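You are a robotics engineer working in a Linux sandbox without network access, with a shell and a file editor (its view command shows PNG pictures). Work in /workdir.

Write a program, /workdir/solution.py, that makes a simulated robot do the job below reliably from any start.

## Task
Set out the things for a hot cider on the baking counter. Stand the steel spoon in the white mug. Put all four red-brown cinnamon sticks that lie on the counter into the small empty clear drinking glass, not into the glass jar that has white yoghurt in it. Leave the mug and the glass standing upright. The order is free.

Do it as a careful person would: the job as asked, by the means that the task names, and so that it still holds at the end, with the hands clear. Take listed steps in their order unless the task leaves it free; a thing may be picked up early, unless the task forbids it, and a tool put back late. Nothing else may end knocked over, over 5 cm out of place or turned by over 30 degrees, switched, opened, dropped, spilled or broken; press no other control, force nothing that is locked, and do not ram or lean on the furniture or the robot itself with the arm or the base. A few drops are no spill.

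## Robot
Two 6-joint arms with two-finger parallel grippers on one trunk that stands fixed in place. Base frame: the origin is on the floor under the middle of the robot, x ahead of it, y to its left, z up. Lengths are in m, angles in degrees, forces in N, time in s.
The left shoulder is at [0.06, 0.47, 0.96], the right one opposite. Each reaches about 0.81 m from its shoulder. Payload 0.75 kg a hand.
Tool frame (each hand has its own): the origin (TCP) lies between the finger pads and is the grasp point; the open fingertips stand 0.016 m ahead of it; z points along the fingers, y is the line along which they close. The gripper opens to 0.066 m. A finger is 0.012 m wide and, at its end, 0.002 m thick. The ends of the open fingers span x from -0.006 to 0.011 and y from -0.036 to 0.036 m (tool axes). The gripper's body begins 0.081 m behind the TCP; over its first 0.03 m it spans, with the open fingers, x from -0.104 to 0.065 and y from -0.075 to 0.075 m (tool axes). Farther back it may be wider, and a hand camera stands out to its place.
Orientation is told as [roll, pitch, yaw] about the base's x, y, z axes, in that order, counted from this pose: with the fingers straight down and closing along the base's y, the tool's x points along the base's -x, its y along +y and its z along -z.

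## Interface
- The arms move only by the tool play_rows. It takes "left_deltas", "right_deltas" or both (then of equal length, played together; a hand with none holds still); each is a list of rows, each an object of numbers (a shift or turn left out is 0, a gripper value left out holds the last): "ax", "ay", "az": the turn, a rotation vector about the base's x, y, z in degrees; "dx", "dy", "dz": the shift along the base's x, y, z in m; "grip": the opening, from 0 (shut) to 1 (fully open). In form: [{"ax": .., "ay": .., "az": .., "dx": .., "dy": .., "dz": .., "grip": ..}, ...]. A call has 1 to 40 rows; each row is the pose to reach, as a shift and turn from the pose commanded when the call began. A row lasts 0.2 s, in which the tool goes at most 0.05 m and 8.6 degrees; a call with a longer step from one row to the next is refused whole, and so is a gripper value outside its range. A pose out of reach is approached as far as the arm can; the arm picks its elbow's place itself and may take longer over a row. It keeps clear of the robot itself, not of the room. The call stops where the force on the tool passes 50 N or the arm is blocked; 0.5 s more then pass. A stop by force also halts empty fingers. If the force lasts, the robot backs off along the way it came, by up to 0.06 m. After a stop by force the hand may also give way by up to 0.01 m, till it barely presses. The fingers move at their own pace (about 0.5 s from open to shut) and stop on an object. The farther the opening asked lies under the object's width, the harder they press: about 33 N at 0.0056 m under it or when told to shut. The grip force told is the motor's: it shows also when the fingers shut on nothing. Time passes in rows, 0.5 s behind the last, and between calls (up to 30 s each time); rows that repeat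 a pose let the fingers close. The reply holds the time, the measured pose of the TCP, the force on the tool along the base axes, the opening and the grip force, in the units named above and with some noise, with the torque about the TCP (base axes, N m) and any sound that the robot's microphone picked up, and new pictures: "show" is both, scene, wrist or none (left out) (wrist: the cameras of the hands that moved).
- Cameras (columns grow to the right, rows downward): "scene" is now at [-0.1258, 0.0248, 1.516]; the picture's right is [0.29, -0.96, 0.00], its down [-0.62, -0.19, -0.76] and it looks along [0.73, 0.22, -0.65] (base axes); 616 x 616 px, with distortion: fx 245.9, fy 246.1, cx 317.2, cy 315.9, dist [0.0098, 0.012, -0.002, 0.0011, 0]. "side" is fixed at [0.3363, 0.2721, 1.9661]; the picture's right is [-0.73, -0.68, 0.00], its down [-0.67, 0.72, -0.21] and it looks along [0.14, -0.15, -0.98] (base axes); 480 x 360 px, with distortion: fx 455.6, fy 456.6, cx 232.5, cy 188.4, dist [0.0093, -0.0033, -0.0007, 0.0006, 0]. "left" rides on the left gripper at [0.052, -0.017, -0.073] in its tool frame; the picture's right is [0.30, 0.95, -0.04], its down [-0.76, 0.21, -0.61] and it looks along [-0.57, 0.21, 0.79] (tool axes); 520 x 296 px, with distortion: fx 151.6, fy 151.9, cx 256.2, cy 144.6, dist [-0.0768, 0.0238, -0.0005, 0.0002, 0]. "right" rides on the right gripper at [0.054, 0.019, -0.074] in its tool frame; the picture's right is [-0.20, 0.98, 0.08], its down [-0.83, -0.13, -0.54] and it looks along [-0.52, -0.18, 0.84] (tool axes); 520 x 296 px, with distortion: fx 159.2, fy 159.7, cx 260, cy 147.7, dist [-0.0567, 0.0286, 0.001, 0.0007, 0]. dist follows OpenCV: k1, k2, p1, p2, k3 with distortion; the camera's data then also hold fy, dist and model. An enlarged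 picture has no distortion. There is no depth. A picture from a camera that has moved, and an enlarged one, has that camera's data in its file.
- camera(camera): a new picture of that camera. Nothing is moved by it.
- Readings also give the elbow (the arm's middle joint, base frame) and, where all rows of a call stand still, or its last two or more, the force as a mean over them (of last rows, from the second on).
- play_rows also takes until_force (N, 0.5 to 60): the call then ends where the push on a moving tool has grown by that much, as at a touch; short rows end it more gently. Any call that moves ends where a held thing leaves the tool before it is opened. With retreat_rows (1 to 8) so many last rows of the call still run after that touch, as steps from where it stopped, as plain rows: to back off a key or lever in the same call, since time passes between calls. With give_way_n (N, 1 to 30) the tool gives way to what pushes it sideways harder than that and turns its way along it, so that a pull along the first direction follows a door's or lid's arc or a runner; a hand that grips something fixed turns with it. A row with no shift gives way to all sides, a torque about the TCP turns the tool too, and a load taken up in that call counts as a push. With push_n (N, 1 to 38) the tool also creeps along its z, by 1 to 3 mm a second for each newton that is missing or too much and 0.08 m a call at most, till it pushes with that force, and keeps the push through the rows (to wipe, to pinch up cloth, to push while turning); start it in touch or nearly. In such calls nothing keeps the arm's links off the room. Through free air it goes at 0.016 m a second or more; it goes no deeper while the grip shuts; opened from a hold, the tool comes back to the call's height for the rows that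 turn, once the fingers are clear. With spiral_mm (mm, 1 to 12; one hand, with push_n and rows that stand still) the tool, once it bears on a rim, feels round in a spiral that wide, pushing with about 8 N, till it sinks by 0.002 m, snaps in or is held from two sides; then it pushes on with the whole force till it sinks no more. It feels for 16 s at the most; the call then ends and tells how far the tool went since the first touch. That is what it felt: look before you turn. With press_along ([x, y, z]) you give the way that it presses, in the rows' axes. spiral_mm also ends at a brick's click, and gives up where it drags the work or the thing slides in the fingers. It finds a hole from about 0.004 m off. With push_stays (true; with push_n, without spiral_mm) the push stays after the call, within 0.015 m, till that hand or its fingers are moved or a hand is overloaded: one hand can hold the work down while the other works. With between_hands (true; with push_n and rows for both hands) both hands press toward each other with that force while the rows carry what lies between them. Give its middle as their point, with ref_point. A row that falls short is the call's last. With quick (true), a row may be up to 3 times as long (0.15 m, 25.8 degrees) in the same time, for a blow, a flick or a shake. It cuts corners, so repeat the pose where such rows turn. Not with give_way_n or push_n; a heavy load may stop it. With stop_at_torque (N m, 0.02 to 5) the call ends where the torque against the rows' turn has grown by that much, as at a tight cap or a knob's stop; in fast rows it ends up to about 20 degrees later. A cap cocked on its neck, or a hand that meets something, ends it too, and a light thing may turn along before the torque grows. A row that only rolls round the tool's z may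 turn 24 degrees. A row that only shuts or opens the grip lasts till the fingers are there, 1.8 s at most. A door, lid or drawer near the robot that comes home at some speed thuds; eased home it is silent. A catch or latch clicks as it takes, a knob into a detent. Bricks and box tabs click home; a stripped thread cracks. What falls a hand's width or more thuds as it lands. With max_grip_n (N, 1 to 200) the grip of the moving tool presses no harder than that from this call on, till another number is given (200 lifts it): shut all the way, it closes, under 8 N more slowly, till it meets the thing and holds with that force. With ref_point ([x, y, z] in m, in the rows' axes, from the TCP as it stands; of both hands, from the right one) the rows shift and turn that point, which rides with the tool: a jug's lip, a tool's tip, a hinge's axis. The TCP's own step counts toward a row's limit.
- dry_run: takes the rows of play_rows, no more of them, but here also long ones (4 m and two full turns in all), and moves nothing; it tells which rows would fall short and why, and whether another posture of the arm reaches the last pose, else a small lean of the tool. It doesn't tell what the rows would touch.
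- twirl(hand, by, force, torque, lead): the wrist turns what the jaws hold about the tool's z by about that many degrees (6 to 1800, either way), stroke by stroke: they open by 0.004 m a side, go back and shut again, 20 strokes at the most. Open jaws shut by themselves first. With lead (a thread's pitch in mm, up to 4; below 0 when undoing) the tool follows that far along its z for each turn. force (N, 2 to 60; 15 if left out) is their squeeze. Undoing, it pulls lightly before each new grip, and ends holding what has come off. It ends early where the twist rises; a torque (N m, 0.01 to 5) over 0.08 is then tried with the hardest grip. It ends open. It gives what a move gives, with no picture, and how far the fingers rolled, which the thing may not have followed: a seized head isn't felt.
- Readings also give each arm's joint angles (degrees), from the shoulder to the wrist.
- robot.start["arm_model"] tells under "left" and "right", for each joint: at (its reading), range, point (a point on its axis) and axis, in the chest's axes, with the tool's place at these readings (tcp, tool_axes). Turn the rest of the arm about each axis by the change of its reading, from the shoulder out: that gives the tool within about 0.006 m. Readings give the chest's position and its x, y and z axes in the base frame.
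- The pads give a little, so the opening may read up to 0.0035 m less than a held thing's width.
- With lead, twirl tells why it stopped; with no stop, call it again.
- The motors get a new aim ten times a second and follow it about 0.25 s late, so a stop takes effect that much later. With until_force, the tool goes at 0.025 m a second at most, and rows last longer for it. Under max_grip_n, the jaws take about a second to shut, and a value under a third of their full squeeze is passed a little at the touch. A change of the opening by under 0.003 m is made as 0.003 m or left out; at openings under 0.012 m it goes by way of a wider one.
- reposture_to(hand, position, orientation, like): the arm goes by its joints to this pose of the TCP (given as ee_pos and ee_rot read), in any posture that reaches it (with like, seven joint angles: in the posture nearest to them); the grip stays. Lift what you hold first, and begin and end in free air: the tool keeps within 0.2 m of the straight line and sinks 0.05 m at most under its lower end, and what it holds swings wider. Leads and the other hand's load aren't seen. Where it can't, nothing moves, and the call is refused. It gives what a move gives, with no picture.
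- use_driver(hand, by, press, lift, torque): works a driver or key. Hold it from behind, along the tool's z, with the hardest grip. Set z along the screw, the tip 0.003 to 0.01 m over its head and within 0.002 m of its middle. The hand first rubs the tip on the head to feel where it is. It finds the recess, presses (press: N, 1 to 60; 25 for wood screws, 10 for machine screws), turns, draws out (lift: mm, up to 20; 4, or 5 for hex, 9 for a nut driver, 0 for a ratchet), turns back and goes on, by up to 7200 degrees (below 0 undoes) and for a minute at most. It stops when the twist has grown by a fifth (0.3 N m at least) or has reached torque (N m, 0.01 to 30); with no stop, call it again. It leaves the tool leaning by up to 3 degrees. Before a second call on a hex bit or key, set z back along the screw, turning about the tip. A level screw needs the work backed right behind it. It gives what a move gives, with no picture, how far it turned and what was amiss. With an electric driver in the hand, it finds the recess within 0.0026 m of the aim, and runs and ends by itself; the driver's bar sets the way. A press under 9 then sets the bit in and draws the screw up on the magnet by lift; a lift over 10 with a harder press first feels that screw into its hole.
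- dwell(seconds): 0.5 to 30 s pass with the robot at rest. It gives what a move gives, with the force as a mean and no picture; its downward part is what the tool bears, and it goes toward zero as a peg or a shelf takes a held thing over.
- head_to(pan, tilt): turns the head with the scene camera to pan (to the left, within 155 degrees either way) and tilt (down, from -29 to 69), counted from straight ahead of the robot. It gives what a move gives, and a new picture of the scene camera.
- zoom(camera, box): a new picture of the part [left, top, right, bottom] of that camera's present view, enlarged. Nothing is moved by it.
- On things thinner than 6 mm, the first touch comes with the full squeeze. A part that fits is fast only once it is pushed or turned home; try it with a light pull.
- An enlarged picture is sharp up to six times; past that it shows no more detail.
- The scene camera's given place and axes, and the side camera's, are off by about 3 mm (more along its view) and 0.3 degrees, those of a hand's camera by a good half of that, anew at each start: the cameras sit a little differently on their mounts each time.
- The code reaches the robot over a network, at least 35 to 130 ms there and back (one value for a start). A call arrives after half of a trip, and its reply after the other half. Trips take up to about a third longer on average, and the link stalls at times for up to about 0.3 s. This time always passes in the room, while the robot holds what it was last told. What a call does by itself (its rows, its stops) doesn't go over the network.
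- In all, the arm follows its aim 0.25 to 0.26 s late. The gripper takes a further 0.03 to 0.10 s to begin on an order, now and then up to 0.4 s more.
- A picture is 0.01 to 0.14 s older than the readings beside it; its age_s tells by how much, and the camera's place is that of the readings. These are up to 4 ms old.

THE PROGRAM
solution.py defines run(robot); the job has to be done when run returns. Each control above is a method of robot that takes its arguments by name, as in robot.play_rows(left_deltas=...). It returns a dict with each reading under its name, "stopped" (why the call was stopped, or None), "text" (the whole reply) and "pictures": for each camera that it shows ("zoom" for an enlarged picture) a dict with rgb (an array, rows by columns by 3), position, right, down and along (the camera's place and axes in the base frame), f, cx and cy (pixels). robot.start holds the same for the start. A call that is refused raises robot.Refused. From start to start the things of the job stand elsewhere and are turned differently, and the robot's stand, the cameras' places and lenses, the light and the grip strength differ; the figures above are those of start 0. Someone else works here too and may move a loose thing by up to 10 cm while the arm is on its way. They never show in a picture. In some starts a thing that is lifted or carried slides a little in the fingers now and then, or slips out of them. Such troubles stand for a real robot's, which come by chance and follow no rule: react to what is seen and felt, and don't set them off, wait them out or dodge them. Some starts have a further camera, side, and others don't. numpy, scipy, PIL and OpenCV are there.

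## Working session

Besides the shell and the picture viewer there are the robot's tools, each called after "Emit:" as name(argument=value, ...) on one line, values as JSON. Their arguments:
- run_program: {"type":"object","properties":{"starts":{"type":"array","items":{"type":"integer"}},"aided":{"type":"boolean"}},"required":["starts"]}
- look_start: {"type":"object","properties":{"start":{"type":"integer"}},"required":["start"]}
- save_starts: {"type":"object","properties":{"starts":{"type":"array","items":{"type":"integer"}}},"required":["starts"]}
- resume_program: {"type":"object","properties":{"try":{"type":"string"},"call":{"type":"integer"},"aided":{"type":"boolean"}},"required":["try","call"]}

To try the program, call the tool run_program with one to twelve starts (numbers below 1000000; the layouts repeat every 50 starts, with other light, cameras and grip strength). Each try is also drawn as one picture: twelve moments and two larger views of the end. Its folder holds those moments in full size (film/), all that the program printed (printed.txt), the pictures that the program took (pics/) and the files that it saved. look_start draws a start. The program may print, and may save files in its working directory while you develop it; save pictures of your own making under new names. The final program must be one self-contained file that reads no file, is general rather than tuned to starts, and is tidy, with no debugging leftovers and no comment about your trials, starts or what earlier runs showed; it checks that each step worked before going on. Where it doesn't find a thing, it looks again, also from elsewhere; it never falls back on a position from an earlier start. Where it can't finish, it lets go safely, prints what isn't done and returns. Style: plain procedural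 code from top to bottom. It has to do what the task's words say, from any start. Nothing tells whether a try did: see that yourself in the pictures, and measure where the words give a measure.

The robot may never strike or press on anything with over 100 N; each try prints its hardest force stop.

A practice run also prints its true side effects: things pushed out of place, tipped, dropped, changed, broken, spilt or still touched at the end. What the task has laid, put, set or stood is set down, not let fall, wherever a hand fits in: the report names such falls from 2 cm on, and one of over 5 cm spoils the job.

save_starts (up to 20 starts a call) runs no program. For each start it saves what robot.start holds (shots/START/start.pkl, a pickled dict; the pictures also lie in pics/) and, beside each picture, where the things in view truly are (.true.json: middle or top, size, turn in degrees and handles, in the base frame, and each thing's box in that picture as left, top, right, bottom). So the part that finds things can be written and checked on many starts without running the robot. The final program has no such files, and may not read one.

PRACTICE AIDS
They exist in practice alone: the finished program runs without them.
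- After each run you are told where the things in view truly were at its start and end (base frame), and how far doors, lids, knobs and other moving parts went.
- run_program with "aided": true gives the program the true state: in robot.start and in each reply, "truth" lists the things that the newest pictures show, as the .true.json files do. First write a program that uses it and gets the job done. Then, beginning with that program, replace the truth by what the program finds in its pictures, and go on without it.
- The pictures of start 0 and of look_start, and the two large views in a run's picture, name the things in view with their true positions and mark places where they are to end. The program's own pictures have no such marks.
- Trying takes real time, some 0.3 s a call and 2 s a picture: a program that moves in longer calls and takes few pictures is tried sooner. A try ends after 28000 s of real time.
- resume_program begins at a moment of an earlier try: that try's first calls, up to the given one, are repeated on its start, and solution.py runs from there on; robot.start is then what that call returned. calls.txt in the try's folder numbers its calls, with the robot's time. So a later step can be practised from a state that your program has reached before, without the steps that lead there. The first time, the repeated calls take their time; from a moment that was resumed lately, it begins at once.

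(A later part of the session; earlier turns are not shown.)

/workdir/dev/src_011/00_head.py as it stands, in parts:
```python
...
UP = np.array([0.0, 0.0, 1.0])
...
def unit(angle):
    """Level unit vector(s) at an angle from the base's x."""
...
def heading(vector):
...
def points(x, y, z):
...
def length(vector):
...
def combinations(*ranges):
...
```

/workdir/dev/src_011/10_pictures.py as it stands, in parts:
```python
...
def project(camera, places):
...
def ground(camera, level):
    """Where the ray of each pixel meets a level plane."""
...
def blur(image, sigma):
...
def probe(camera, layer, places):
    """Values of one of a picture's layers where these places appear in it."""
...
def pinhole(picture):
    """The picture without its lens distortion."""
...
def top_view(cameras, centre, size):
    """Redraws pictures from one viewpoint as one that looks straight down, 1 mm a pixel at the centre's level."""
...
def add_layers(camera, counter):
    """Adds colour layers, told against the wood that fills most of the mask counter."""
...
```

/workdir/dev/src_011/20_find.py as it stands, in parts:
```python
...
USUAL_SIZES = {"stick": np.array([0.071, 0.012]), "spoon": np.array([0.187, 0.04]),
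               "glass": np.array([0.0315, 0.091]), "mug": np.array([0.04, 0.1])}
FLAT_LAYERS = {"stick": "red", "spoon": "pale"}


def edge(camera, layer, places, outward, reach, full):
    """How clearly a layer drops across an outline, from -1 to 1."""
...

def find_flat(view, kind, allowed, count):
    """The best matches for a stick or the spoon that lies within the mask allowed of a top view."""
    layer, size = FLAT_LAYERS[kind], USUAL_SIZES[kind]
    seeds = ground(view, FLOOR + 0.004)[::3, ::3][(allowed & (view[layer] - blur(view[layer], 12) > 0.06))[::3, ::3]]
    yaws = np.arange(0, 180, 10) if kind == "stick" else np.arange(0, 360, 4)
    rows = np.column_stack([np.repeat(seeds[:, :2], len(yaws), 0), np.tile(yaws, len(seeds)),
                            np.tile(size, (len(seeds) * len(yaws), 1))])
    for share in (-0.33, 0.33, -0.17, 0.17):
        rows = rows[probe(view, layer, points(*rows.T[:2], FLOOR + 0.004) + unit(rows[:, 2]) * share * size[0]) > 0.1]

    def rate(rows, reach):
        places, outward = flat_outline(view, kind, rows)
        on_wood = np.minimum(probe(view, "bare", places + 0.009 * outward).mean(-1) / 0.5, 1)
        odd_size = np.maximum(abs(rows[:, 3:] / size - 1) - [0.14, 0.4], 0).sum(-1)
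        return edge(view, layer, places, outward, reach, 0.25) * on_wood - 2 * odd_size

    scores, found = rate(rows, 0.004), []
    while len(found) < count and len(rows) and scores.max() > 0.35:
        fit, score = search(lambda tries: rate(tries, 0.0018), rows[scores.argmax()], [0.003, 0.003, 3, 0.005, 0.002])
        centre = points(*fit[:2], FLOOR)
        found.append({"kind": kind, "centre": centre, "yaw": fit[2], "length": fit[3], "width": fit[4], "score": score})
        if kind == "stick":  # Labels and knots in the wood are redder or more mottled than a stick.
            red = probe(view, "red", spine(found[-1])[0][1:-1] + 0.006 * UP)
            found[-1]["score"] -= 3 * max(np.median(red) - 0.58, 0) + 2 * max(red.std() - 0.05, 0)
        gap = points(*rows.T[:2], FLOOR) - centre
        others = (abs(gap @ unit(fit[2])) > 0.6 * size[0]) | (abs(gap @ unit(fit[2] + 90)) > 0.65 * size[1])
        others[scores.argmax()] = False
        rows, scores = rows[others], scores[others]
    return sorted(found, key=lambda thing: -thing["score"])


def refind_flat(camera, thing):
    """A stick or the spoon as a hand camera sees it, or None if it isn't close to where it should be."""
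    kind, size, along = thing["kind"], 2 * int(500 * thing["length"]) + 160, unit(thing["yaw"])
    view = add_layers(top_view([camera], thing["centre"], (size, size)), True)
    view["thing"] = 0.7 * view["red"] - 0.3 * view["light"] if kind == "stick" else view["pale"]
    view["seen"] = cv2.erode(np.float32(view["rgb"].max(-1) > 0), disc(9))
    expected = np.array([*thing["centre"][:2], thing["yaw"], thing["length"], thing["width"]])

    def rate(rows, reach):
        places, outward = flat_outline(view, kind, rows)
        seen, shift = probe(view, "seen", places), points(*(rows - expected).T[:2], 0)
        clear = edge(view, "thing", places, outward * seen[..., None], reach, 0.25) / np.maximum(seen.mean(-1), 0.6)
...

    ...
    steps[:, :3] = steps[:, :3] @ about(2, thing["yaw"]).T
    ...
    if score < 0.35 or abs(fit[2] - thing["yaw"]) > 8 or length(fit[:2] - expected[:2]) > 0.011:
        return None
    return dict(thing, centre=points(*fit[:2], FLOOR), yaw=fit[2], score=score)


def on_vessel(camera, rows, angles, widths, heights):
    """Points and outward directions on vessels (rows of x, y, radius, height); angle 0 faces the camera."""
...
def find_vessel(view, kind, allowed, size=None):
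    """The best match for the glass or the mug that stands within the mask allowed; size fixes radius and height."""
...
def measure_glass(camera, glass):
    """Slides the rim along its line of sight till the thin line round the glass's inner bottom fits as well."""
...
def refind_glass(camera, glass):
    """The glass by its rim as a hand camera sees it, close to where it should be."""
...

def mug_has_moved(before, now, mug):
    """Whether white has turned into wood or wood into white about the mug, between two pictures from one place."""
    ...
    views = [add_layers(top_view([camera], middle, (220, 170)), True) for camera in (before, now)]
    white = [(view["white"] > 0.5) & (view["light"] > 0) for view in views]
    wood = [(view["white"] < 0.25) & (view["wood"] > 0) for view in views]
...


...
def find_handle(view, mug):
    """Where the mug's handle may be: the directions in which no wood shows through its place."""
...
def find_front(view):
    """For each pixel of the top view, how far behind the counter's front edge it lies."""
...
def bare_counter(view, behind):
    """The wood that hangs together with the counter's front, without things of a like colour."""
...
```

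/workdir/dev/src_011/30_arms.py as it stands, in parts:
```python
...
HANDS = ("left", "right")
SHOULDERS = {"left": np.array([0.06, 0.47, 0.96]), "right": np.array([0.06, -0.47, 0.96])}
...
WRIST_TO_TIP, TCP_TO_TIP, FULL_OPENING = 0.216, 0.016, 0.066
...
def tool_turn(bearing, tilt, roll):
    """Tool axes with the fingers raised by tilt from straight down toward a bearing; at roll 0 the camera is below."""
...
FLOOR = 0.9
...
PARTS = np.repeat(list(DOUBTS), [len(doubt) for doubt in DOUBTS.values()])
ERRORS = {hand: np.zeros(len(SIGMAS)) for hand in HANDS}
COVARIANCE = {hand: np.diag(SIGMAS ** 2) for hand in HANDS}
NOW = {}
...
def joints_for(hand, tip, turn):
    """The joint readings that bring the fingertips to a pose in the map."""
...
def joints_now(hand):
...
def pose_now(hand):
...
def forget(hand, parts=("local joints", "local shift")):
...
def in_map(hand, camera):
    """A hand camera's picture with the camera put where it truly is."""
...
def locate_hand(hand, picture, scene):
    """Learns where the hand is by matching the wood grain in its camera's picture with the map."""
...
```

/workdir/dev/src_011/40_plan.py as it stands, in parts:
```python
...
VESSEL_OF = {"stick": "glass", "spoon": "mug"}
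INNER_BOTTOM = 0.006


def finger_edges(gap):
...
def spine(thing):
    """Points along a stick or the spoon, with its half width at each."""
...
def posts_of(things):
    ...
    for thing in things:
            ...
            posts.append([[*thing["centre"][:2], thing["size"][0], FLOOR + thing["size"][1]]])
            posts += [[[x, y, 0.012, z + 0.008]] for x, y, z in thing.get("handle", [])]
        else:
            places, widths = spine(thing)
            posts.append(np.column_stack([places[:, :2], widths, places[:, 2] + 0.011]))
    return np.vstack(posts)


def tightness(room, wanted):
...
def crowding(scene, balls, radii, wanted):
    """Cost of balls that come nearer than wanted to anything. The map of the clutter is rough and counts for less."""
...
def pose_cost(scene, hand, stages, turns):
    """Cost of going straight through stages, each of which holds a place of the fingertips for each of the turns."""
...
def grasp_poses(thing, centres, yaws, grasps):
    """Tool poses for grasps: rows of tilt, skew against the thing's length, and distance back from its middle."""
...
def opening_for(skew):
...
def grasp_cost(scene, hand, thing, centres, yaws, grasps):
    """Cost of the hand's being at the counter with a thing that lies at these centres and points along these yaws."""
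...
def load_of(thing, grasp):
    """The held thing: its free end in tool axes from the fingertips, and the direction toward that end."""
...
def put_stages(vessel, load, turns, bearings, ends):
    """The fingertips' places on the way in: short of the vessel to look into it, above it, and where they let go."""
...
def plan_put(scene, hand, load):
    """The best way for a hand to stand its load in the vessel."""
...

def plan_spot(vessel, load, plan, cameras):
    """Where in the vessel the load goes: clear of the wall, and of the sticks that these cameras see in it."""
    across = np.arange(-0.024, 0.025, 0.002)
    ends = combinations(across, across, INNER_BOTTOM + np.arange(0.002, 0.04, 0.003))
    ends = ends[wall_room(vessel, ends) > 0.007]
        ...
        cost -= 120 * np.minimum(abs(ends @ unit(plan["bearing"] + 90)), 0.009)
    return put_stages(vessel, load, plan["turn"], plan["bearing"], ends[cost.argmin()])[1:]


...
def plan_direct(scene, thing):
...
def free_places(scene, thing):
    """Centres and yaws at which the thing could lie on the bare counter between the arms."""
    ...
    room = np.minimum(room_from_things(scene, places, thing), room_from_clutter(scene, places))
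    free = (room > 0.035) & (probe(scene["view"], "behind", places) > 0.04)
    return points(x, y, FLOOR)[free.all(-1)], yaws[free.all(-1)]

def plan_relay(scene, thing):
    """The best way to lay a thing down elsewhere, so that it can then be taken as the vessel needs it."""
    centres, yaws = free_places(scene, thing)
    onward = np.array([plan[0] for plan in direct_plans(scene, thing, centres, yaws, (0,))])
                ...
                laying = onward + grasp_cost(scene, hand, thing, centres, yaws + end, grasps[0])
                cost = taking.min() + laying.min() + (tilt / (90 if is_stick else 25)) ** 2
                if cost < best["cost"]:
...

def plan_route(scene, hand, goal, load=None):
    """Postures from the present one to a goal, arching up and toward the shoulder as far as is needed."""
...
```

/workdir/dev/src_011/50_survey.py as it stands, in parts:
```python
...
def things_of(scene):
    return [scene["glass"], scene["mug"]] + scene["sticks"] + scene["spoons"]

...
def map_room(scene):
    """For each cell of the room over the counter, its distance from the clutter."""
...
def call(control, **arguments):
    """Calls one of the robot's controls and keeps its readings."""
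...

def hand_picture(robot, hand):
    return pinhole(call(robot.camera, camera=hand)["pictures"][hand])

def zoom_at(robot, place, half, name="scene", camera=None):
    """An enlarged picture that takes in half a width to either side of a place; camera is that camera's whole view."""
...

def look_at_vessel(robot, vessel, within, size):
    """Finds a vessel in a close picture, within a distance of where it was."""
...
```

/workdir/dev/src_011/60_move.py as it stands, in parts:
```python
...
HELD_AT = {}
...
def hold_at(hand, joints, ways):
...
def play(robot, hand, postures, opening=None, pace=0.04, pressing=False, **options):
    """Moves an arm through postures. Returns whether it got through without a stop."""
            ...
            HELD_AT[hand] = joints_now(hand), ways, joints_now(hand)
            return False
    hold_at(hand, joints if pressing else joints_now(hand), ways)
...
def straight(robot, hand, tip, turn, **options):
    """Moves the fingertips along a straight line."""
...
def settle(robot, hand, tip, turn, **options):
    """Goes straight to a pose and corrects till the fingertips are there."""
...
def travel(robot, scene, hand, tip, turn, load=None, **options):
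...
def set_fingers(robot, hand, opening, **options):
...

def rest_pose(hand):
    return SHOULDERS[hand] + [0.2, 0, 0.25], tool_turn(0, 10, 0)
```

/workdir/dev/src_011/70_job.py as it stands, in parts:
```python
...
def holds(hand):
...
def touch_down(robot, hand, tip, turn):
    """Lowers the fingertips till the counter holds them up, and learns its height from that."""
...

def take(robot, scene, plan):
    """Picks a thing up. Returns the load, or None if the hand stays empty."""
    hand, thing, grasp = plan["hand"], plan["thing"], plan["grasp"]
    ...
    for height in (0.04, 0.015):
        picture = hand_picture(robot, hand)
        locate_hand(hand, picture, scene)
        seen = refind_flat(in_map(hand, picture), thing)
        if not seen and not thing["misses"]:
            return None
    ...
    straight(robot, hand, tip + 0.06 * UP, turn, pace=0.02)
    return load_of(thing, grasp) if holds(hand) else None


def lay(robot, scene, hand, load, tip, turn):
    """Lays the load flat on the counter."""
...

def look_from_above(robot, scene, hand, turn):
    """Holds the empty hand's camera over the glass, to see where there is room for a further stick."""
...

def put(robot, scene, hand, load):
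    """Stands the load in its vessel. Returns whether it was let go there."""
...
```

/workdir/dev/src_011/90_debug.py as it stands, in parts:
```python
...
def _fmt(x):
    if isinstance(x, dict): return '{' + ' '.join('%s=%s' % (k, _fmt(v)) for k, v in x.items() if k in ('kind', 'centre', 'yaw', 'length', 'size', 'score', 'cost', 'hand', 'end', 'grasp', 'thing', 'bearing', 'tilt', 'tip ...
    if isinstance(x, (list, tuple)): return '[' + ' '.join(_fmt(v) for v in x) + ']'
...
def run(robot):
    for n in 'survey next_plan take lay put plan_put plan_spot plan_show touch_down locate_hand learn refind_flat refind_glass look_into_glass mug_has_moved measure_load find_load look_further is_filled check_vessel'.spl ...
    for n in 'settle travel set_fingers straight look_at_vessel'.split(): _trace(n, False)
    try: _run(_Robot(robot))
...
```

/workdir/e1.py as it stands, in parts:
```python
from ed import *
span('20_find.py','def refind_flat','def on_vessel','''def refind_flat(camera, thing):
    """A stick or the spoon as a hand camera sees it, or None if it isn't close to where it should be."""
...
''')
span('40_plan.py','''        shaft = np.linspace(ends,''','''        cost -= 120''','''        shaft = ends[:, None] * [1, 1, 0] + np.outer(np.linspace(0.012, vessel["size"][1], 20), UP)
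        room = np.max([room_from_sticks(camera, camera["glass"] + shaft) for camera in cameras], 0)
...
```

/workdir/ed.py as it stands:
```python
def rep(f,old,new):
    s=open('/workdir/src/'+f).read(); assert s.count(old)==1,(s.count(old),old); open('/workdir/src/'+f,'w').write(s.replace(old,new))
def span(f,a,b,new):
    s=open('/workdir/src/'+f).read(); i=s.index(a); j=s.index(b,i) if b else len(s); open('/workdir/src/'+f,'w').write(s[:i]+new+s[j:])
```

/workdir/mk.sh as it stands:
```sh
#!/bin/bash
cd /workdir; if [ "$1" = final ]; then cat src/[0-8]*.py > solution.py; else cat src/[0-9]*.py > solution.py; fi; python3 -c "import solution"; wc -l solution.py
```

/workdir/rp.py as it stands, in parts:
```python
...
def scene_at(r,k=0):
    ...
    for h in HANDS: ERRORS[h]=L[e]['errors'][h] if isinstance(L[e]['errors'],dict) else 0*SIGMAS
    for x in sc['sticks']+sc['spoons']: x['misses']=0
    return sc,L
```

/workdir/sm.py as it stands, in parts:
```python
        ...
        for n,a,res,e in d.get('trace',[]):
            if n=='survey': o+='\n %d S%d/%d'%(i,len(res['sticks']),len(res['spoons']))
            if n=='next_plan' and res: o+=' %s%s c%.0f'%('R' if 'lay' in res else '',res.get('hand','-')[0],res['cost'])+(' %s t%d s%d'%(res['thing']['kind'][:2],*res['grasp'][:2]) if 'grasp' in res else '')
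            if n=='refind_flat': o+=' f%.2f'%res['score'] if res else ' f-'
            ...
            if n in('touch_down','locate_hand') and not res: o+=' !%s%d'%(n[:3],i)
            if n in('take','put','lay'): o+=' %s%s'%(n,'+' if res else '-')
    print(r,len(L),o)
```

```bash
cd /workdir; python3 - <<'E'
from ed import *
rep('20_find.py','''FLAT_LAYERS = {"stick": "red", "spoon": "pale"}
''','''FLAT_LAYERS = {"stick": "red", "spoon": "pale"}
LEAST_SCORES = {"stick": 0.55, "spoon": 0.65}
MISSING = {}  # How many of each kind are not yet in their vessel.
''')
rep('20_find.py','''def find_flat(view, kind, allowed, count):
    """The best matches for a stick or the spoon that lies within the mask allowed of a top view."""''','''def find_flat(view, kind, allowed):
    """The sticks or the spoon within the mask allowed of a top view. More than are missing must match very well."""''')
rep('20_find.py','while len(found) < count and','while len(found) < 10 and')
rep('20_find.py','''        found.append({"kind": kind, "centre": centre, "yaw": fit[2], "length": fit[3], "width": fit[4], "score": score})
        if kind == "stick":  # Labels and knots in the wood are redder or more mottled than a stick.
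            red = probe(view, "red", spine(found[-1])[0][1:-1] + 0.006 * UP)
            found[-1]["score"] -= 3 * max(np.median(red) - 0.58, 0) + 2 * max(red.std() - 0.05, 0)
''','''        if kind == "stick":  # Labels and knots in the wood are redder or more mottled than a stick.
            red = probe(view, "red", centre + np.outer(np.linspace(-0.34, 0.34, 7) * fit[3], unit(fit[2])) + 0.006 * UP)
            score -= 3 * max(np.median(red) - 0.58, 0) + 2 * max(red.std() - 0.05, 0)
        found.append({"kind": kind, "centre": centre, "yaw": fit[2], "length": fit[3], "width": fit[4], "score": score})
''')
rep('20_find.py','''    return sorted(found, key=lambda thing: -thing["score"])
''','''    found.sort(key=lambda thing: -thing["score"])
    return [thing for rank, thing in enumerate(found)
            if thing["score"] > LEAST_SCORES[kind] + 0.15 * (rank >= MISSING[kind])]
''')
span('20_find.py','def mug_has_moved','    white = [','''def silhouette(view, vessel):
    """The mask of the pixels that a vessel covers."""
    angles = np.arange(0, 360, 10)
    shell, _ = on_vessel(view, np.r_[vessel["centre"][:2], vessel["size"]], angles, 1.03, np.resize([0, 1], len(angles)))
    mask = np.zeros(view["rgb"].shape[:2], np.uint8)
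    return cv2.fillConvexPoly(mask, cv2.convexHull(np.int32(project(view, shell))), 1) > 0


def content_has_changed(before, now):
    """Whether a vessel looks different in two surveys."""
    views = [top_view([vessel["picture"]], now["centre"] + 0.06 * UP, (200, 160)) for vessel in (before, now)]
    change = np.log(blur(views[0]["rgb"], 1) + 4) - np.log(blur(views[1]["rgb"], 1) + 4)
    return (abs(change - np.median(change, (0, 1))).max(-1) > 0.12)[silhouette(views[1], now)].sum() > 250


def mug_has_moved(now, mug):
    """Whether white has turned into wood or wood into white about the mug since the survey."""
    middle = mug["centre"] + 0.035 * unit(heading(mug["centre"] - now["position"]))
    views = [add_layers(top_view([camera], middle, (220, 170)), True) for camera in (mug["picture"], now)]
''')

# planning
rep('40_plan.py','''            posts += [[[x, y, 0.012, z + 0.008]] for x, y, z in thing.get("handle", [])]
''','''            posts += [[[x, y, 0.012, z + 0.008]] for x, y, z in thing.get("handle", [])]
            if thing["kind"] == "mug" and not MISSING["spoon"]:
                posts.append([[*thing["centre"][:2], 1.4 * thing["size"][0], FLOOR + USUAL_SIZES["spoon"][0]]])
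''')
rep('40_plan.py','''def plan_spot(vessel, load, plan, cameras):
    """Where in the vessel the load goes: clear of the wall, and of the sticks that these cameras see in it."""''','''def plan_spots(vessel, load, plan, cameras):
    """Places for the load in the vessel, the best first: clear of the wall and of the sticks that the cameras see."""''')
rep('40_plan.py','INNER_BOTTOM + np.arange(0.002, 0.04, 0.003))','INNER_BOTTOM + np.arange(0.002, 0.034, 0.003))')
rep('40_plan.py','''    return put_stages(vessel, load, plan["turn"], plan["bearing"], ends[cost.argmin()])[1:]
''','''    spots = []
    for _ in range(3):
        spots.append(put_stages(vessel, load, plan["turn"], plan["bearing"], ends[cost.argmin()])[1:])
        cost += 3 * tightness(length((ends - ends[cost.argmin()])[:, :2]), 0.015)
    return spots
''')
span('40_plan.py','    free = (room > 0.035)','\n\ndef plan_relay','''    room = np.minimum(room, probe(scene["view"], "behind", places) - 0.005).min(-1)
    free = room > min(0.035, room.max() - 0.01)
    return points(x, y, FLOOR)[free], yaws[free]
''')
rep('40_plan.py','cost = taking.min() + laying.min() + (tilt','cost = 3 + taking.min() + laying.min() + (tilt')
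rep('40_plan.py','''def plan_route(''','''def plan_next(scene, things):
    """Which of these things is the easiest to take, and how."""
    plans = [plan_direct(scene, thing) for thing in things]
    if all(plan["cost"] > 4 for plan in plans):
        plans += [plan_relay(scene, thing) for thing in things]
    return min(plans, key=lambda plan: plan["cost"], default={"cost": np.inf})


def plan_lay(scene, plan):
    """The pose in which the hand lays down what it has taken, at a free place near where it was."""
    thing, grasp = plan["thing"], plan["grasp"] * [1, 0, 1]
    centres, yaws = free_places(scene, thing)
    centres, yaws = np.vstack([thing["centre"], centres]), np.r_[thing["yaw"] + plan["end"] + plan["grasp"][1], yaws]
    cost = grasp_cost(scene, plan["hand"], thing, centres, yaws, grasp) + 2 * length(centres - thing["centre"])
    cost += tightness(length(centres - scene[VESSEL_OF[thing["kind"]]]["centre"]), 0.25 + thing["length"] / 2)
    return grasp_poses(thing, centres[cost.argmin()], yaws[cost.argmin()], grasp)


def plan_route(''')

# survey
rep('50_survey.py','[scene["glass"], scene["mug"]] + scene["sticks"] + scene["spoons"]','[scene["glass"], scene["mug"], *scene["stick"], *scene["spoon"]]')
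span('50_survey.py','def hand_picture','def zoom_at','''def turn_head(robot, pan):
    NOW["scene camera"] = pinhole(call(robot.head_to, pan=pan, tilt=45)["pictures"]["scene"])
    NOW["eye"] = NOW["scene camera"]["position"]
    for hand in HANDS:
        forget(hand, ("shift", "turn"))


def hand_picture(robot, scene, hand):
    """Takes a picture with a hand's camera, learns from it where the hand is, and returns it as part of the map."""
    picture = pinhole(call(robot.camera, camera=hand)["pictures"][hand])
    if not locate_hand(hand, picture, scene):
        known = ERRORS[hand], COVARIANCE[hand]
        forget(hand, PARTS)
        if not locate_hand(hand, picture, scene):
            ERRORS[hand], COVARIANCE[hand] = known
    return in_map(hand, picture)


''')
span('50_survey.py','def look_at_vessel',None,'''def hand_zoom(robot, scene, hand, place, half):
    return in_map(hand, zoom_at(robot, place, half, hand, hand_picture(robot, scene, hand)))


def look_at_vessel(robot, vessel, size):
    """Finds a vessel more exactly in a close picture."""
    kind, middle = vessel["kind"], vessel["centre"] + 0.05 * UP
    camera = zoom_at(robot, middle, 0.11)
    view = add_layers(top_view([camera], vessel["centre"] + 0.06 * unit(heading(middle - NOW["eye"])), (320, 320)), True)
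    found = dict(find_vessel(view, kind, length(ground(view, FLOOR) - vessel["centre"]) < 0.02, size), picture=camera)
    if kind == "mug":
        return dict(found, handle=find_handle(view, found))
    return measure_glass(camera, found) if size is None else found


def map_counter(robot, earlier):
    """Draws the map from the scene camera's pictures and finds the things of the job in it."""
    tiles = [zoom_at(robot, points(0.5, y, FLOOR), 0.28) for y in (0.45, 0, -0.45)]
    view = top_view(tiles, points(0.55, 0, FLOOR), (800, 1400))
    x, y, _ = np.moveaxis(ground(view, FLOOR), -1, 0)
    add_layers(view, (x > 0.4) & (x < 0.7))
    view["behind"] = find_front(view)
    view["bare"] = np.float32(bare_counter(view, view["behind"]))
    allowed, scene = (view["behind"] > -0.02) & (x < 0.82) & (abs(y) < 0.62), {"view": view}
    for kind in ("glass", "mug"):
        size = earlier[kind]["size"] if earlier else None
        scene[kind] = look_at_vessel(robot, find_vessel(view, kind, allowed, size), size)
    for kind in ("stick", "spoon"):
        scene[kind] = find_flat(view, kind, allowed & ~silhouette(view, scene["glass"]))
    scene["room"] = map_room(scene)
    return scene


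def survey(robot, earlier):
    """Maps the counter, from other places of the head too if a vessel is unclear. Returns None if it stays so."""
    for least, next_pan in ((0.54, 25), (0.54, -25), (0.54, 0), (0.44, 0)):
        scene = map_counter(robot, earlier)
        if min(scene["glass"]["score"], scene["mug"]["score"]) > least:
            for hand in HANDS:
                forget(hand)
                hand_picture(robot, scene, hand)
            return scene
        turn_head(robot, next_pan)
    print("The glass or the mug is not to be seen standing on the counter.")
    return None
''')

span('60_move.py','def rest_pose',None,'''def rest_pose(hand):
    return SHOULDERS[hand] + [0.2, 0, 0.25], tool_turn(0, 10, 0)


def go_to_rest(robot, scene, hand):
    """Takes the empty hand out of the scene camera's way and opens it."""
    for _ in range(3):
        if travel(robot, scene, hand, *rest_pose(hand)):
            break
        tip, turn = pose_now(hand)
        straight(robot, hand, tip + 0.03 * (UP - turn[:, 2]), turn)
    set_fingers(robot, hand, FULL_OPENING)
''')

rep('70_job.py','''        picture = hand_picture(robot, hand)
        locate_hand(hand, picture, scene)
        seen = refind_flat(in_map(hand, picture), thing)
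''','''        seen = refind_flat(hand_picture(robot, scene, hand), thing)
''')
span('70_job.py','def lay(','def look_from_above','''def let_go(robot, hand, tip, turn):
    """Sets the load on the counter right below it, opens the fingers and lifts them off."""
    if settle(robot, hand, tip + 0.015 * UP, turn) and touch_down(robot, hand, tip, turn):
        straight(robot, hand, tip, turn, pressing=True)
    set_fingers(robot, hand, opening_for(0))
    straight(robot, hand, pose_now(hand)[0] + 0.06 * UP, turn)


def lay(robot, scene, hand, load, tip, turn):
    """Carries the load to a place on the counter and lays it flat there."""
    for _ in range(3):
        if not holds(hand) or travel(robot, scene, hand, tip + 0.05 * UP, turn, load):
            break
    if holds(hand):
        hand_picture(robot, scene, hand)
        let_go(robot, hand, tip, turn)


def look_into_glass(robot, scene, hand):
    """A close picture of the glass from the hand, with the glass's place in it, or None if it isn't there."""
    glass = scene["glass"]
    close = hand_zoom(robot, scene, hand, glass["centre"] + UP * glass["size"][1], 0.07)
    seen = refind_glass(close, glass)
    return dict(add_layers(close, True), glass=seen["centre"]) if seen["score"] > 0.37 else None


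''')
span('70_job.py','def put(',None,'''def still_stands(robot, scene, hand, vessel):
    """Whether the vessel is still at its place under the hand."""
    if vessel["kind"] == "mug":
        return not mug_has_moved(zoom_at(robot, vessel["centre"] + 0.1 * UP, 0.14), vessel)
    close = look_into_glass(robot, scene, hand)
    return bool(close) and length(close["glass"] - vessel["centre"]) < 0.006


def release(robot, scene, hand, vessel, tip, turn):
    """Lets the load go in its vessel and draws the fingers away."""
    if vessel["kind"] == "glass":
        set_fingers(robot, hand, NOW[hand + "_finger_gap"] + 0.006)
        straight(robot, hand, points(*tip[:2], FLOOR + vessel["size"][1] + 0.035), turn, pace=0.02)
        NOW["from above"] = look_from_above(robot, scene, hand, turn)
    else:
        set_fingers(robot, hand, 0.03)
        straight(robot, hand, tip - 0.05 * turn[:, 2] + 0.02 * UP, turn, pace=0.02)


def put(robot, scene, hand, load):
    """Stands the load in its vessel. Returns whether it was let go there."""
    plan, vessel, cameras = plan_put(scene, hand, load), scene[VESSEL_OF[load["kind"]]], []
    if plan["cost"] > WORST_COST or not travel(robot, scene, hand, plan["peek"], plan["turn"], load):
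        return False
    if vessel["kind"] == "glass":
        close, above = look_into_glass(robot, scene, hand), NOW.pop("from above", None)
        if not close:
            return False
        cameras = [dict(scene["view"], glass=vessel["centre"]), close]
        if above and length(above["glass"] - close["glass"]) < 0.008:
            cameras.append(above)
        vessel = dict(vessel, centre=close["glass"])
    else:
        hand_picture(robot, scene, hand)
    turn = plan["turn"]
    for hover, tip in plan_spots(vessel, load, plan, cameras):
        if not (settle(robot, hand, hover, turn) and still_stands(robot, scene, hand, vessel)
                and settle(robot, hand, hover - 0.011 * UP, turn, pace=0.02) and holds(hand)):
            return False
        if straight(robot, hand, tip, turn, pace=0.01, pressing=True) and length(pose_now(hand)[0] - tip) < 0.02:
            release(robot, scene, hand, vessel, tip, turn)
            return True
        straight(robot, hand, hover, turn, pace=0.02)
    return False


def deliver(robot, scene, plan):
    """Brings a thing into its vessel, or else to a place on the counter. Returns whether it was put in the vessel."""
    hand, load = plan["hand"], load_of(plan["thing"], plan["grasp"])
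    try:
        is_put = take(robot, scene, plan) and "lay" not in plan and put(robot, scene, hand, load)
    except robot.Refused as refusal:
        print("A step was refused:", refusal)
        is_put = False
        HELD_AT[hand] = joints_now(hand), np.zeros(6), HELD_AT[hand][2]
    if holds(hand):
        lay(robot, scene, hand, load, *(plan.get("lay") or plan_lay(scene, plan)))
    go_to_rest(robot, scene, hand)
    return is_put


def look_around(robot, scene, kind):
    """Looks for sticks or the spoon from above with the hands' cameras, first of all behind the vessels."""
    places = [scene[name]["centre"] + 0.07 * unit(heading(scene[name]["centre"] - NOW["eye"])) for name in ("glass", "mug")]
    places += [points(0.45, y, FLOOR) for y in (0, -0.3, 0.3)]
    bearings, tilts, heights = combinations(np.arange(-90, 91, 10), (25, 35, 45, 55), (0.17, 0.21)).T
    turns = tool_turn(bearings, tilts, 180)
    for place in places:
        tips = place + np.outer(heights, UP) - 0.003 * (tilts[:, None] - 35) * unit(bearings)
        costs = {hand: pose_cost(scene, hand, [tips], turns) + crowding(scene, tips[:, None], 0.035, 0.03) for hand in HANDS}
        hand = min(HANDS, key=lambda name: costs[name].min())
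        best = costs[hand].argmin()
        if costs[hand][best] < WORST_COST / 2:
            travel(robot, scene, hand, tips[best], turns[best])
            view = add_layers(top_view([hand_zoom(robot, scene, hand, place, 0.16)], place, (440, 440)), True)
            go_to_rest(robot, scene, hand)
            on_counter = probe(scene["view"], "behind", ground(view, FLOOR)) > 0
            found = find_flat(dict(view, bare=view["wood"]), kind, on_counter & ~silhouette(view, scene["glass"]))
            if found:
                return found
    return []


def put_away(robot, scene, kind):
    """Puts the things of one kind into their vessel and checks each. Returns the newest survey."""
    vessel, tried = VESSEL_OF[kind], []
    while scene and len(tried) < 16:
        if MISSING[kind] and not scene[kind]:
            scene = survey(robot, scene) or scene
            scene[kind] = scene[kind] or look_around(robot, scene, kind)
        for thing in scene[kind]:
            thing["misses"] = sum(length(thing["centre"] - place) < 0.006 for place in tried)
        plan = plan_next(scene, scene[kind])
        if plan["cost"] > WORST_COST:
            break
        tried.append(plan["thing"]["centre"])
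        is_put = deliver(robot, scene, plan)
        before, scene = scene, survey(robot, scene)
        if scene and (is_put or len(scene[kind]) < len(before[kind])) and content_has_changed(before[vessel], scene[vessel]):
            MISSING[kind] = max(MISSING[kind] - 1, 0)
    return scene


def run(robot):
    NOW.clear()
    NOW.update(robot.start)
    MISSING.update(stick=4, spoon=1)
    turn_head(robot, 0)
    for hand in HANDS:
        forget(hand, PARTS)
        hold_at(hand, joints_now(hand), np.zeros(6))
        play(robot, hand, [joints_for(hand, *rest_pose(hand))])
    scene = survey(robot, None)
    scene = put_away(robot, scene, "stick")
    scene = put_away(robot, scene, "spoon")
    if scene and scene["stick"]:
        scene = put_away(robot, scene, "stick")
    left = {kind: max(MISSING[kind], len(scene[kind]) if scene else 0) for kind in MISSING}
    if left["stick"]:
        print(f"Not done: {left['stick']} of the cinnamon sticks not seen to be in the glass.")
    if left["spoon"]:
        print("Not done: the spoon not seen to be in the mug.")
''')
rep('70_job.py','''    """Picks a thing up. Returns the load, or None if the hand stays empty."""''','''    """Picks a thing up. Returns whether the hand holds it."""''')
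s=open('src/70_job.py').read(); i=s.index('def take('); j=s.index('def let_go'); s=s[:i]+s[i:j].replace('return load_of(thing, grasp) if holds(hand) else None','return holds(hand)').replace('return None','return False')+s[j:]; open('src/70_job.py','w').write(s)
rep('40_plan.py','INNER_BOTTOM = 0.006\n','INNER_BOTTOM = 0.006\nWORST_COST = 40\n')
rep('90_debug.py',"'survey next_plan take lay put plan_put plan_spot plan_show touch_down locate_hand learn refind_flat refind_glass look_into_glass mug_has_moved measure_load find_load look_further is_filled check_vessel'","'survey plan_next take lay put plan_put plan_spots plan_lay touch_down locate_hand learn refind_flat refind_glass look_into_glass mug_has_moved look_around content_has_changed turn_head still_stands'")
rep('90_debug.py',"'sticks', 'spoons'","'stick', 'spoon'")
rep('90_debug.py',"'settle travel set_fingers straight look_at_vessel'","'settle travel set_fingers straight look_at_vessel go_to_rest release'")
E
sed -i "s/len(res\['sticks'\]),len(res\['spoons'\])/len(res['stick']),len(res['spoon'])/; s/n=='next_plan'/n=='plan_next'/" sm.py
python3 - <<'E'
s=open('/workdir/sm.py').read()
s=s.replace("            if n in('take','put','lay')","            if n=='content_has_changed' and res: o+=' ch'\n            if n=='look_around': o+=' LOOK%d'%len(res)\n            if n=='turn_head' and i>2: o+=' HEAD'\n            if n=='still_stands' and not res: o+=' !stands'\n            if n in('take','put','lay')")
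open('/workdir/sm.py','w').write(s)
s=open('/workdir/lib.py').read(); open('/workdir/lib.py','w').write(s+"MISSING.update(stick=4,spoon=1)\n")
E
sed -i "s/sc\['sticks'\]+sc\['spoons'\]/sc['stick']+sc['spoon']/" rp.py; ./mk.sh
```

```text
1304 solution.py
```

```bash
cd /workdir; python3 - <<'E'
from ed import *
rep('70_job.py','''        HELD_AT[hand] = joints_now(hand), np.zeros(6), HELD_AT[hand][2]
''','')
E
cat > src/95_test.py <<'E'
# forced rare paths
_T = {'stands': set(), 'maps': 0}
_ss = still_stands
def still_stands(robot, scene, hand, vessel):
    r = _ss(robot, scene, hand, vessel)
    if vessel['kind'] not in _T['stands']: _T['stands'].add(vessel['kind']); return False
    return r
_mc = map_counter
def map_counter(robot, earlier):
    s = _mc(robot, earlier); _T['maps'] += 1
    if MISSING['stick'] == 1: s['stick'] = []
    if MISSING['stick'] == 0 and 'mug' in _T['stands']: s['spoon'] = []
    if _T['maps'] == 4: s['mug']['score'] = 0.3
    return s
E
./mk.sh
```

```text
1317 solution.py
```

Emit:
run_program(starts=[0,3,14], aided=true)

```text
start 0: the program ran to its end; ended at 1783 s after 1094 calls; force stops 0; side effects: none; picture: runs/012_start0/film.png
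truly, at the start (base frame, m): spoon middle [0.487, -0.045, 0.907], turned -94.0 degrees; mug middle [0.684, 0.151, 0.957], turned -129.0 degrees; cinnamon stick middle [0.506, 0.203, 0.908], turned 0.0 degrees; glass middle [0.664, 0.3, 0.95], turned -152.0 degrees; cinnamon stick middle [0.493, 0.32, 0.908], turned 74.0 degrees; cinnamon stick middle [0.589, 0.255, 0.908], turned -27.0 degrees; cinnamon stick middle [0.591, 0.156, 0.908], turned -22.0 degrees; fruit dryer dial middle [0.704, -0.373, 1.106], turned to 0.0 degrees (shut 0.0, open 90.0); recipe sheet middle [0.539, -0.706, 0.904], its own corners [[0.598, -0.592, 0.903], [0.452, -0.611, 0.903], [0.479, -0.82, 0.903], [0.626, -0.8, 0.903]], 100% lying open; mug middle [0.227, -0.833, 0.949], turned 147.0 degrees; fruit dryer door middle [0.703, -0.468, 0.992], turned to 0.0 degrees (shut 0.0, open 110.0)
truly, at the end (base frame, m): spoon middle [0.674, 0.166, 0.989], turned 0.0 degrees; mug middle [0.683, 0.151, 0.957], turned -129.0 degrees; cinnamon stick middle [0.505, 0.124, 0.908], turned -75.0 degrees; glass middle [0.664, 0.3, 0.95], turned -152.0 degrees; cinnamon stick middle [0.539, 0.036, 0.908], turned 12.0 degrees; cinnamon stick middle [0.502, 0.236, 0.908], turned -91.0 degrees; cinnamon stick middle [0.5, -0.113, 0.908], turned -59.0 degrees
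truly, parts that move: fruit dryer dial turns from 0 (shut) to 90 (open) degrees: 0 at the start, 0 to 0 on the way, 0 at the end; fruit dryer door turns from 0 (shut) to 110 (open) degrees: 0 at the start, 0 to 0 on the way, 0 at the end; top pan drawer slides from 0 (shut) to 418 (open) mm: 71 at the start, 71 to 71 on the way, 71 at the end; blender dial turns from 0 (shut) to 70 (open) degrees: 0 at the start, 0 to 0 on the way, 0 at the end; yoghurt maker dial turns from 0 (shut) to 90 (open) degrees: 0 at the start, 0 to 0 on the way, 0 at the end; yoghurt maker door turns from 0 (shut) to 110 (open) degrees: 0 at the start, 0 to 0 on the way, 0 at the end; blender whisk turns from 0 (shut) to 360 (open) degrees: -0 at the start, -0 to -0 on the way, -0 at the end
Not done: 4 of the cinnamon sticks not seen to be in the glass.

start 3: the program ran to its end; ended at 1429 s after 801 calls; force stops 0; side effects: none; picture: runs/012_start3/film.png
truly, at the start (base frame, m): spoon middle [0.35, -0.155, 0.903], turned -86.0 degrees; mug middle [0.547, 0.065, 0.948], turned 92.0 degrees; cinnamon stick middle [0.415, 0.065, 0.904], turned 29.0 degrees; glass middle [0.569, 0.246, 0.943], turned 30.0 degrees; cinnamon stick middle [0.39, 0.183, 0.904], turned -166.0 degrees; cinnamon stick middle [0.336, 0.082, 0.904], turned -61.0 degrees; cinnamon stick middle [0.4, -0.048, 0.904], turned 102.0 degrees; fruit dryer dial middle [0.587, -0.493, 1.102], turned to 0.0 degrees (shut 0.0, open 90.0); apple ring middle [0.423, -0.318, 0.915], turned 41.0 degrees; fruit dryer door middle [0.591, -0.588, 0.988], turned to 0.0 degrees (shut 0.0, open 110.0); apple ring middle [0.484, -0.265, 0.915], turned 41.0 degrees; apple board middle [0.484, -0.265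, 0.905], turned -139.0 degrees; oil dish middle [0.521, 0.386, 0.916], turned 129.0 degrees; pastry brush middle [0.364, 0.508, 0.905], turned -82.0 degrees; blender dial middle [0.627, 0.202, 0.939], turned to 0.0 degrees (shut 0.0, open 70.0); blender lid middle [0.721, 0.198, 1.188], turned -90.0 degrees
truly, at the end (base frame, m): spoon middle [0.542, 0.025, 0.978], turned 67.0 degrees; mug middle [0.547, 0.065, 0.948], turned 92.0 degrees; cinnamon stick middle [0.579, 0.232, 0.943], turned -155.0 degrees; glass middle [0.569, 0.246, 0.943], turned 30.0 degrees; cinnamon stick middle [0.57, 0.254, 0.942], turned 65.0 degrees; cinnamon stick middle [0.555, 0.244, 0.943], turned -173.0 degrees; cinnamon stick middle [0.395, 0.072, 0.904], turned 104.0 degrees; pastry brush middle [0.364, 0.508, 0.905], turned -82.0 degrees; fruit dryer dial middle [0.587, -0.493, 1.102], turned to 0.0 degrees (shut 0.0, open 90.0); apple ring middle [0.423, -0.318, 0.915], turned 41.0 degrees; oil dish middle [0.521, 0.386, 0.916], turned 129.0 degrees; flour bowl middle [0.536, 0.556, 0.925], turned 78.0 degrees; fruit dryer door middle [0.591, -0.588, 0.988], turned to 0.0 degrees (shut 0.0, open 110.0); apple ring middle [0.484, -0.265, 0.915], turned 41.0 degrees; rice bowl middle [0.465, 0.707, 0.93], turned 149.0 degrees; apple board middle [0.484, -0.265, 0.905], turned -139.0 degrees
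truly, parts that move: fruit dryer dial turns from 0 (shut) to 90 (open) degrees: 0 at the start, 0 to 0 on the way, 0 at the end; fruit dryer door turns from 0 (shut) to 110 (open) degrees: 0 at the start, 0 to 0 on the way, 0 at the end; blender dial turns from 0 (shut) to 70 (open) degrees: 0 at the start, 0 to 0 on the way, 0 at the end; top pan drawer slides from 0 (shut) to 418 (open) mm: 0 at the start, 0 to 0 on the way, 0 at the end; blender whisk turns from 0 (shut) to 360 (open) degrees: -0 at the start, -0 to -0 on the way, -0 at the end; yoghurt maker dial turns from 0 (shut) to 90 (open) degrees: 0 at the start, 0 to 0 on the way, 0 at the end; yoghurt maker door turns from 0 (shut) to 110 (open) degrees: 0 at the start, 0 to 0 on the way, 0 at the end; grain mill crank turns from 0 (shut) to 360 (open) degrees: 0 at the start, 0 to 0 on the way, 0 at the end
Not done: 1 of the cinnamon sticks not seen to be in the glass.

start 14: the program ran to its end; ended at 1841 s after 1118 calls; force stops 0; side effects: none; picture: runs/012_start14/film.png
truly, at the start (base frame, m): spoon middle [0.438, -0.172, 0.9], turned -106.0 degrees; mug middle [0.634, -0.108, 0.948], turned -165.0 degrees; cinnamon stick middle [0.474, -0.001, 0.901], turned 173.0 degrees; glass middle [0.684, 0.145, 0.944], turned 56.0 degrees; cinnamon stick middle [0.468, 0.056, 0.901], turned -9.0 degrees; cinnamon stick middle [0.57, 0.19, 0.901], turned 63.0 degrees; cinnamon stick middle [0.531, -0.024, 0.901], turned -91.0 degrees; fruit dryer dial middle [0.646, -0.563, 1.099], turned to 0.0 degrees (shut 0.0, open 90.0); apple ring middle [0.567, -0.433, 0.912], turned 91.0 degrees; apple ring middle [0.565, -0.352, 0.912], turned 91.0 degrees; apple board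 middle [0.565, -0.352, 0.902], turned -89.0 degrees; apple ring middle [0.564, -0.271, 0.912], turned 91.0 degrees; fruit dryer door middle [0.643, -0.659, 0.984], turned to 0.0 degrees (shut 0.0, open 110.0)
truly, at the end (base frame, m): spoon middle [0.672, -0.106, 0.982], turned 174.0 degrees; mug middle [0.634, -0.109, 0.948], turned -165.0 degrees; cinnamon stick middle [0.452, 0.114, 0.901], turned 75.0 degrees; glass middle [0.684, 0.145, 0.944], turned 56.0 degrees; cinnamon stick middle [0.455, -0.087, 0.901], turned -92.0 degrees; cinnamon stick middle [0.57, 0.19, 0.901], turned 63.0 degrees; cinnamon stick middle [0.483, 0.356, 0.901], turned 104.0 degrees; fruit dryer dial middle [0.646, -0.563, 1.099], turned to 0.0 degrees (shut 0.0, open 90.0); apple ring middle [0.567, -0.433, 0.912], turned 91.0 degrees
truly, parts that move: fruit dryer dial turns from 0 (shut) to 90 (open) degrees: 0 at the start, 0 to 0 on the way, 0 at the end; fruit dryer door turns from 0 (shut) to 110 (open) degrees: 0 at the start, 0 to 0 on the way, 0 at the end; blender dial turns from 0 (shut) to 70 (open) degrees: 0 at the start, 0 to 0 on the way, 0 at the end; top pan drawer slides from 0 (shut) to 418 (open) mm: 0 at the start, 0 to 0 on the way, 0 at the end; yoghurt maker dial turns from 0 (shut) to 90 (open) degrees: 0 at the start, 0 to 0 on the way, -0 at the end; yoghurt maker door turns from 0 (shut) to 110 (open) degrees: 0 at the start, 0 to 0 on the way, 0 at the end; blender whisk turns from 0 (shut) to 360 (open) degrees: -0 at the start, -0 to -0 on the way, -0 at the end; grain mill crank turns from 0 (shut) to 360 (open) degrees: 0 at the start, 0 to 0 on the way, 0 at the end
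Not done: 4 of the cinnamon sticks not seen to be in the glass.
```

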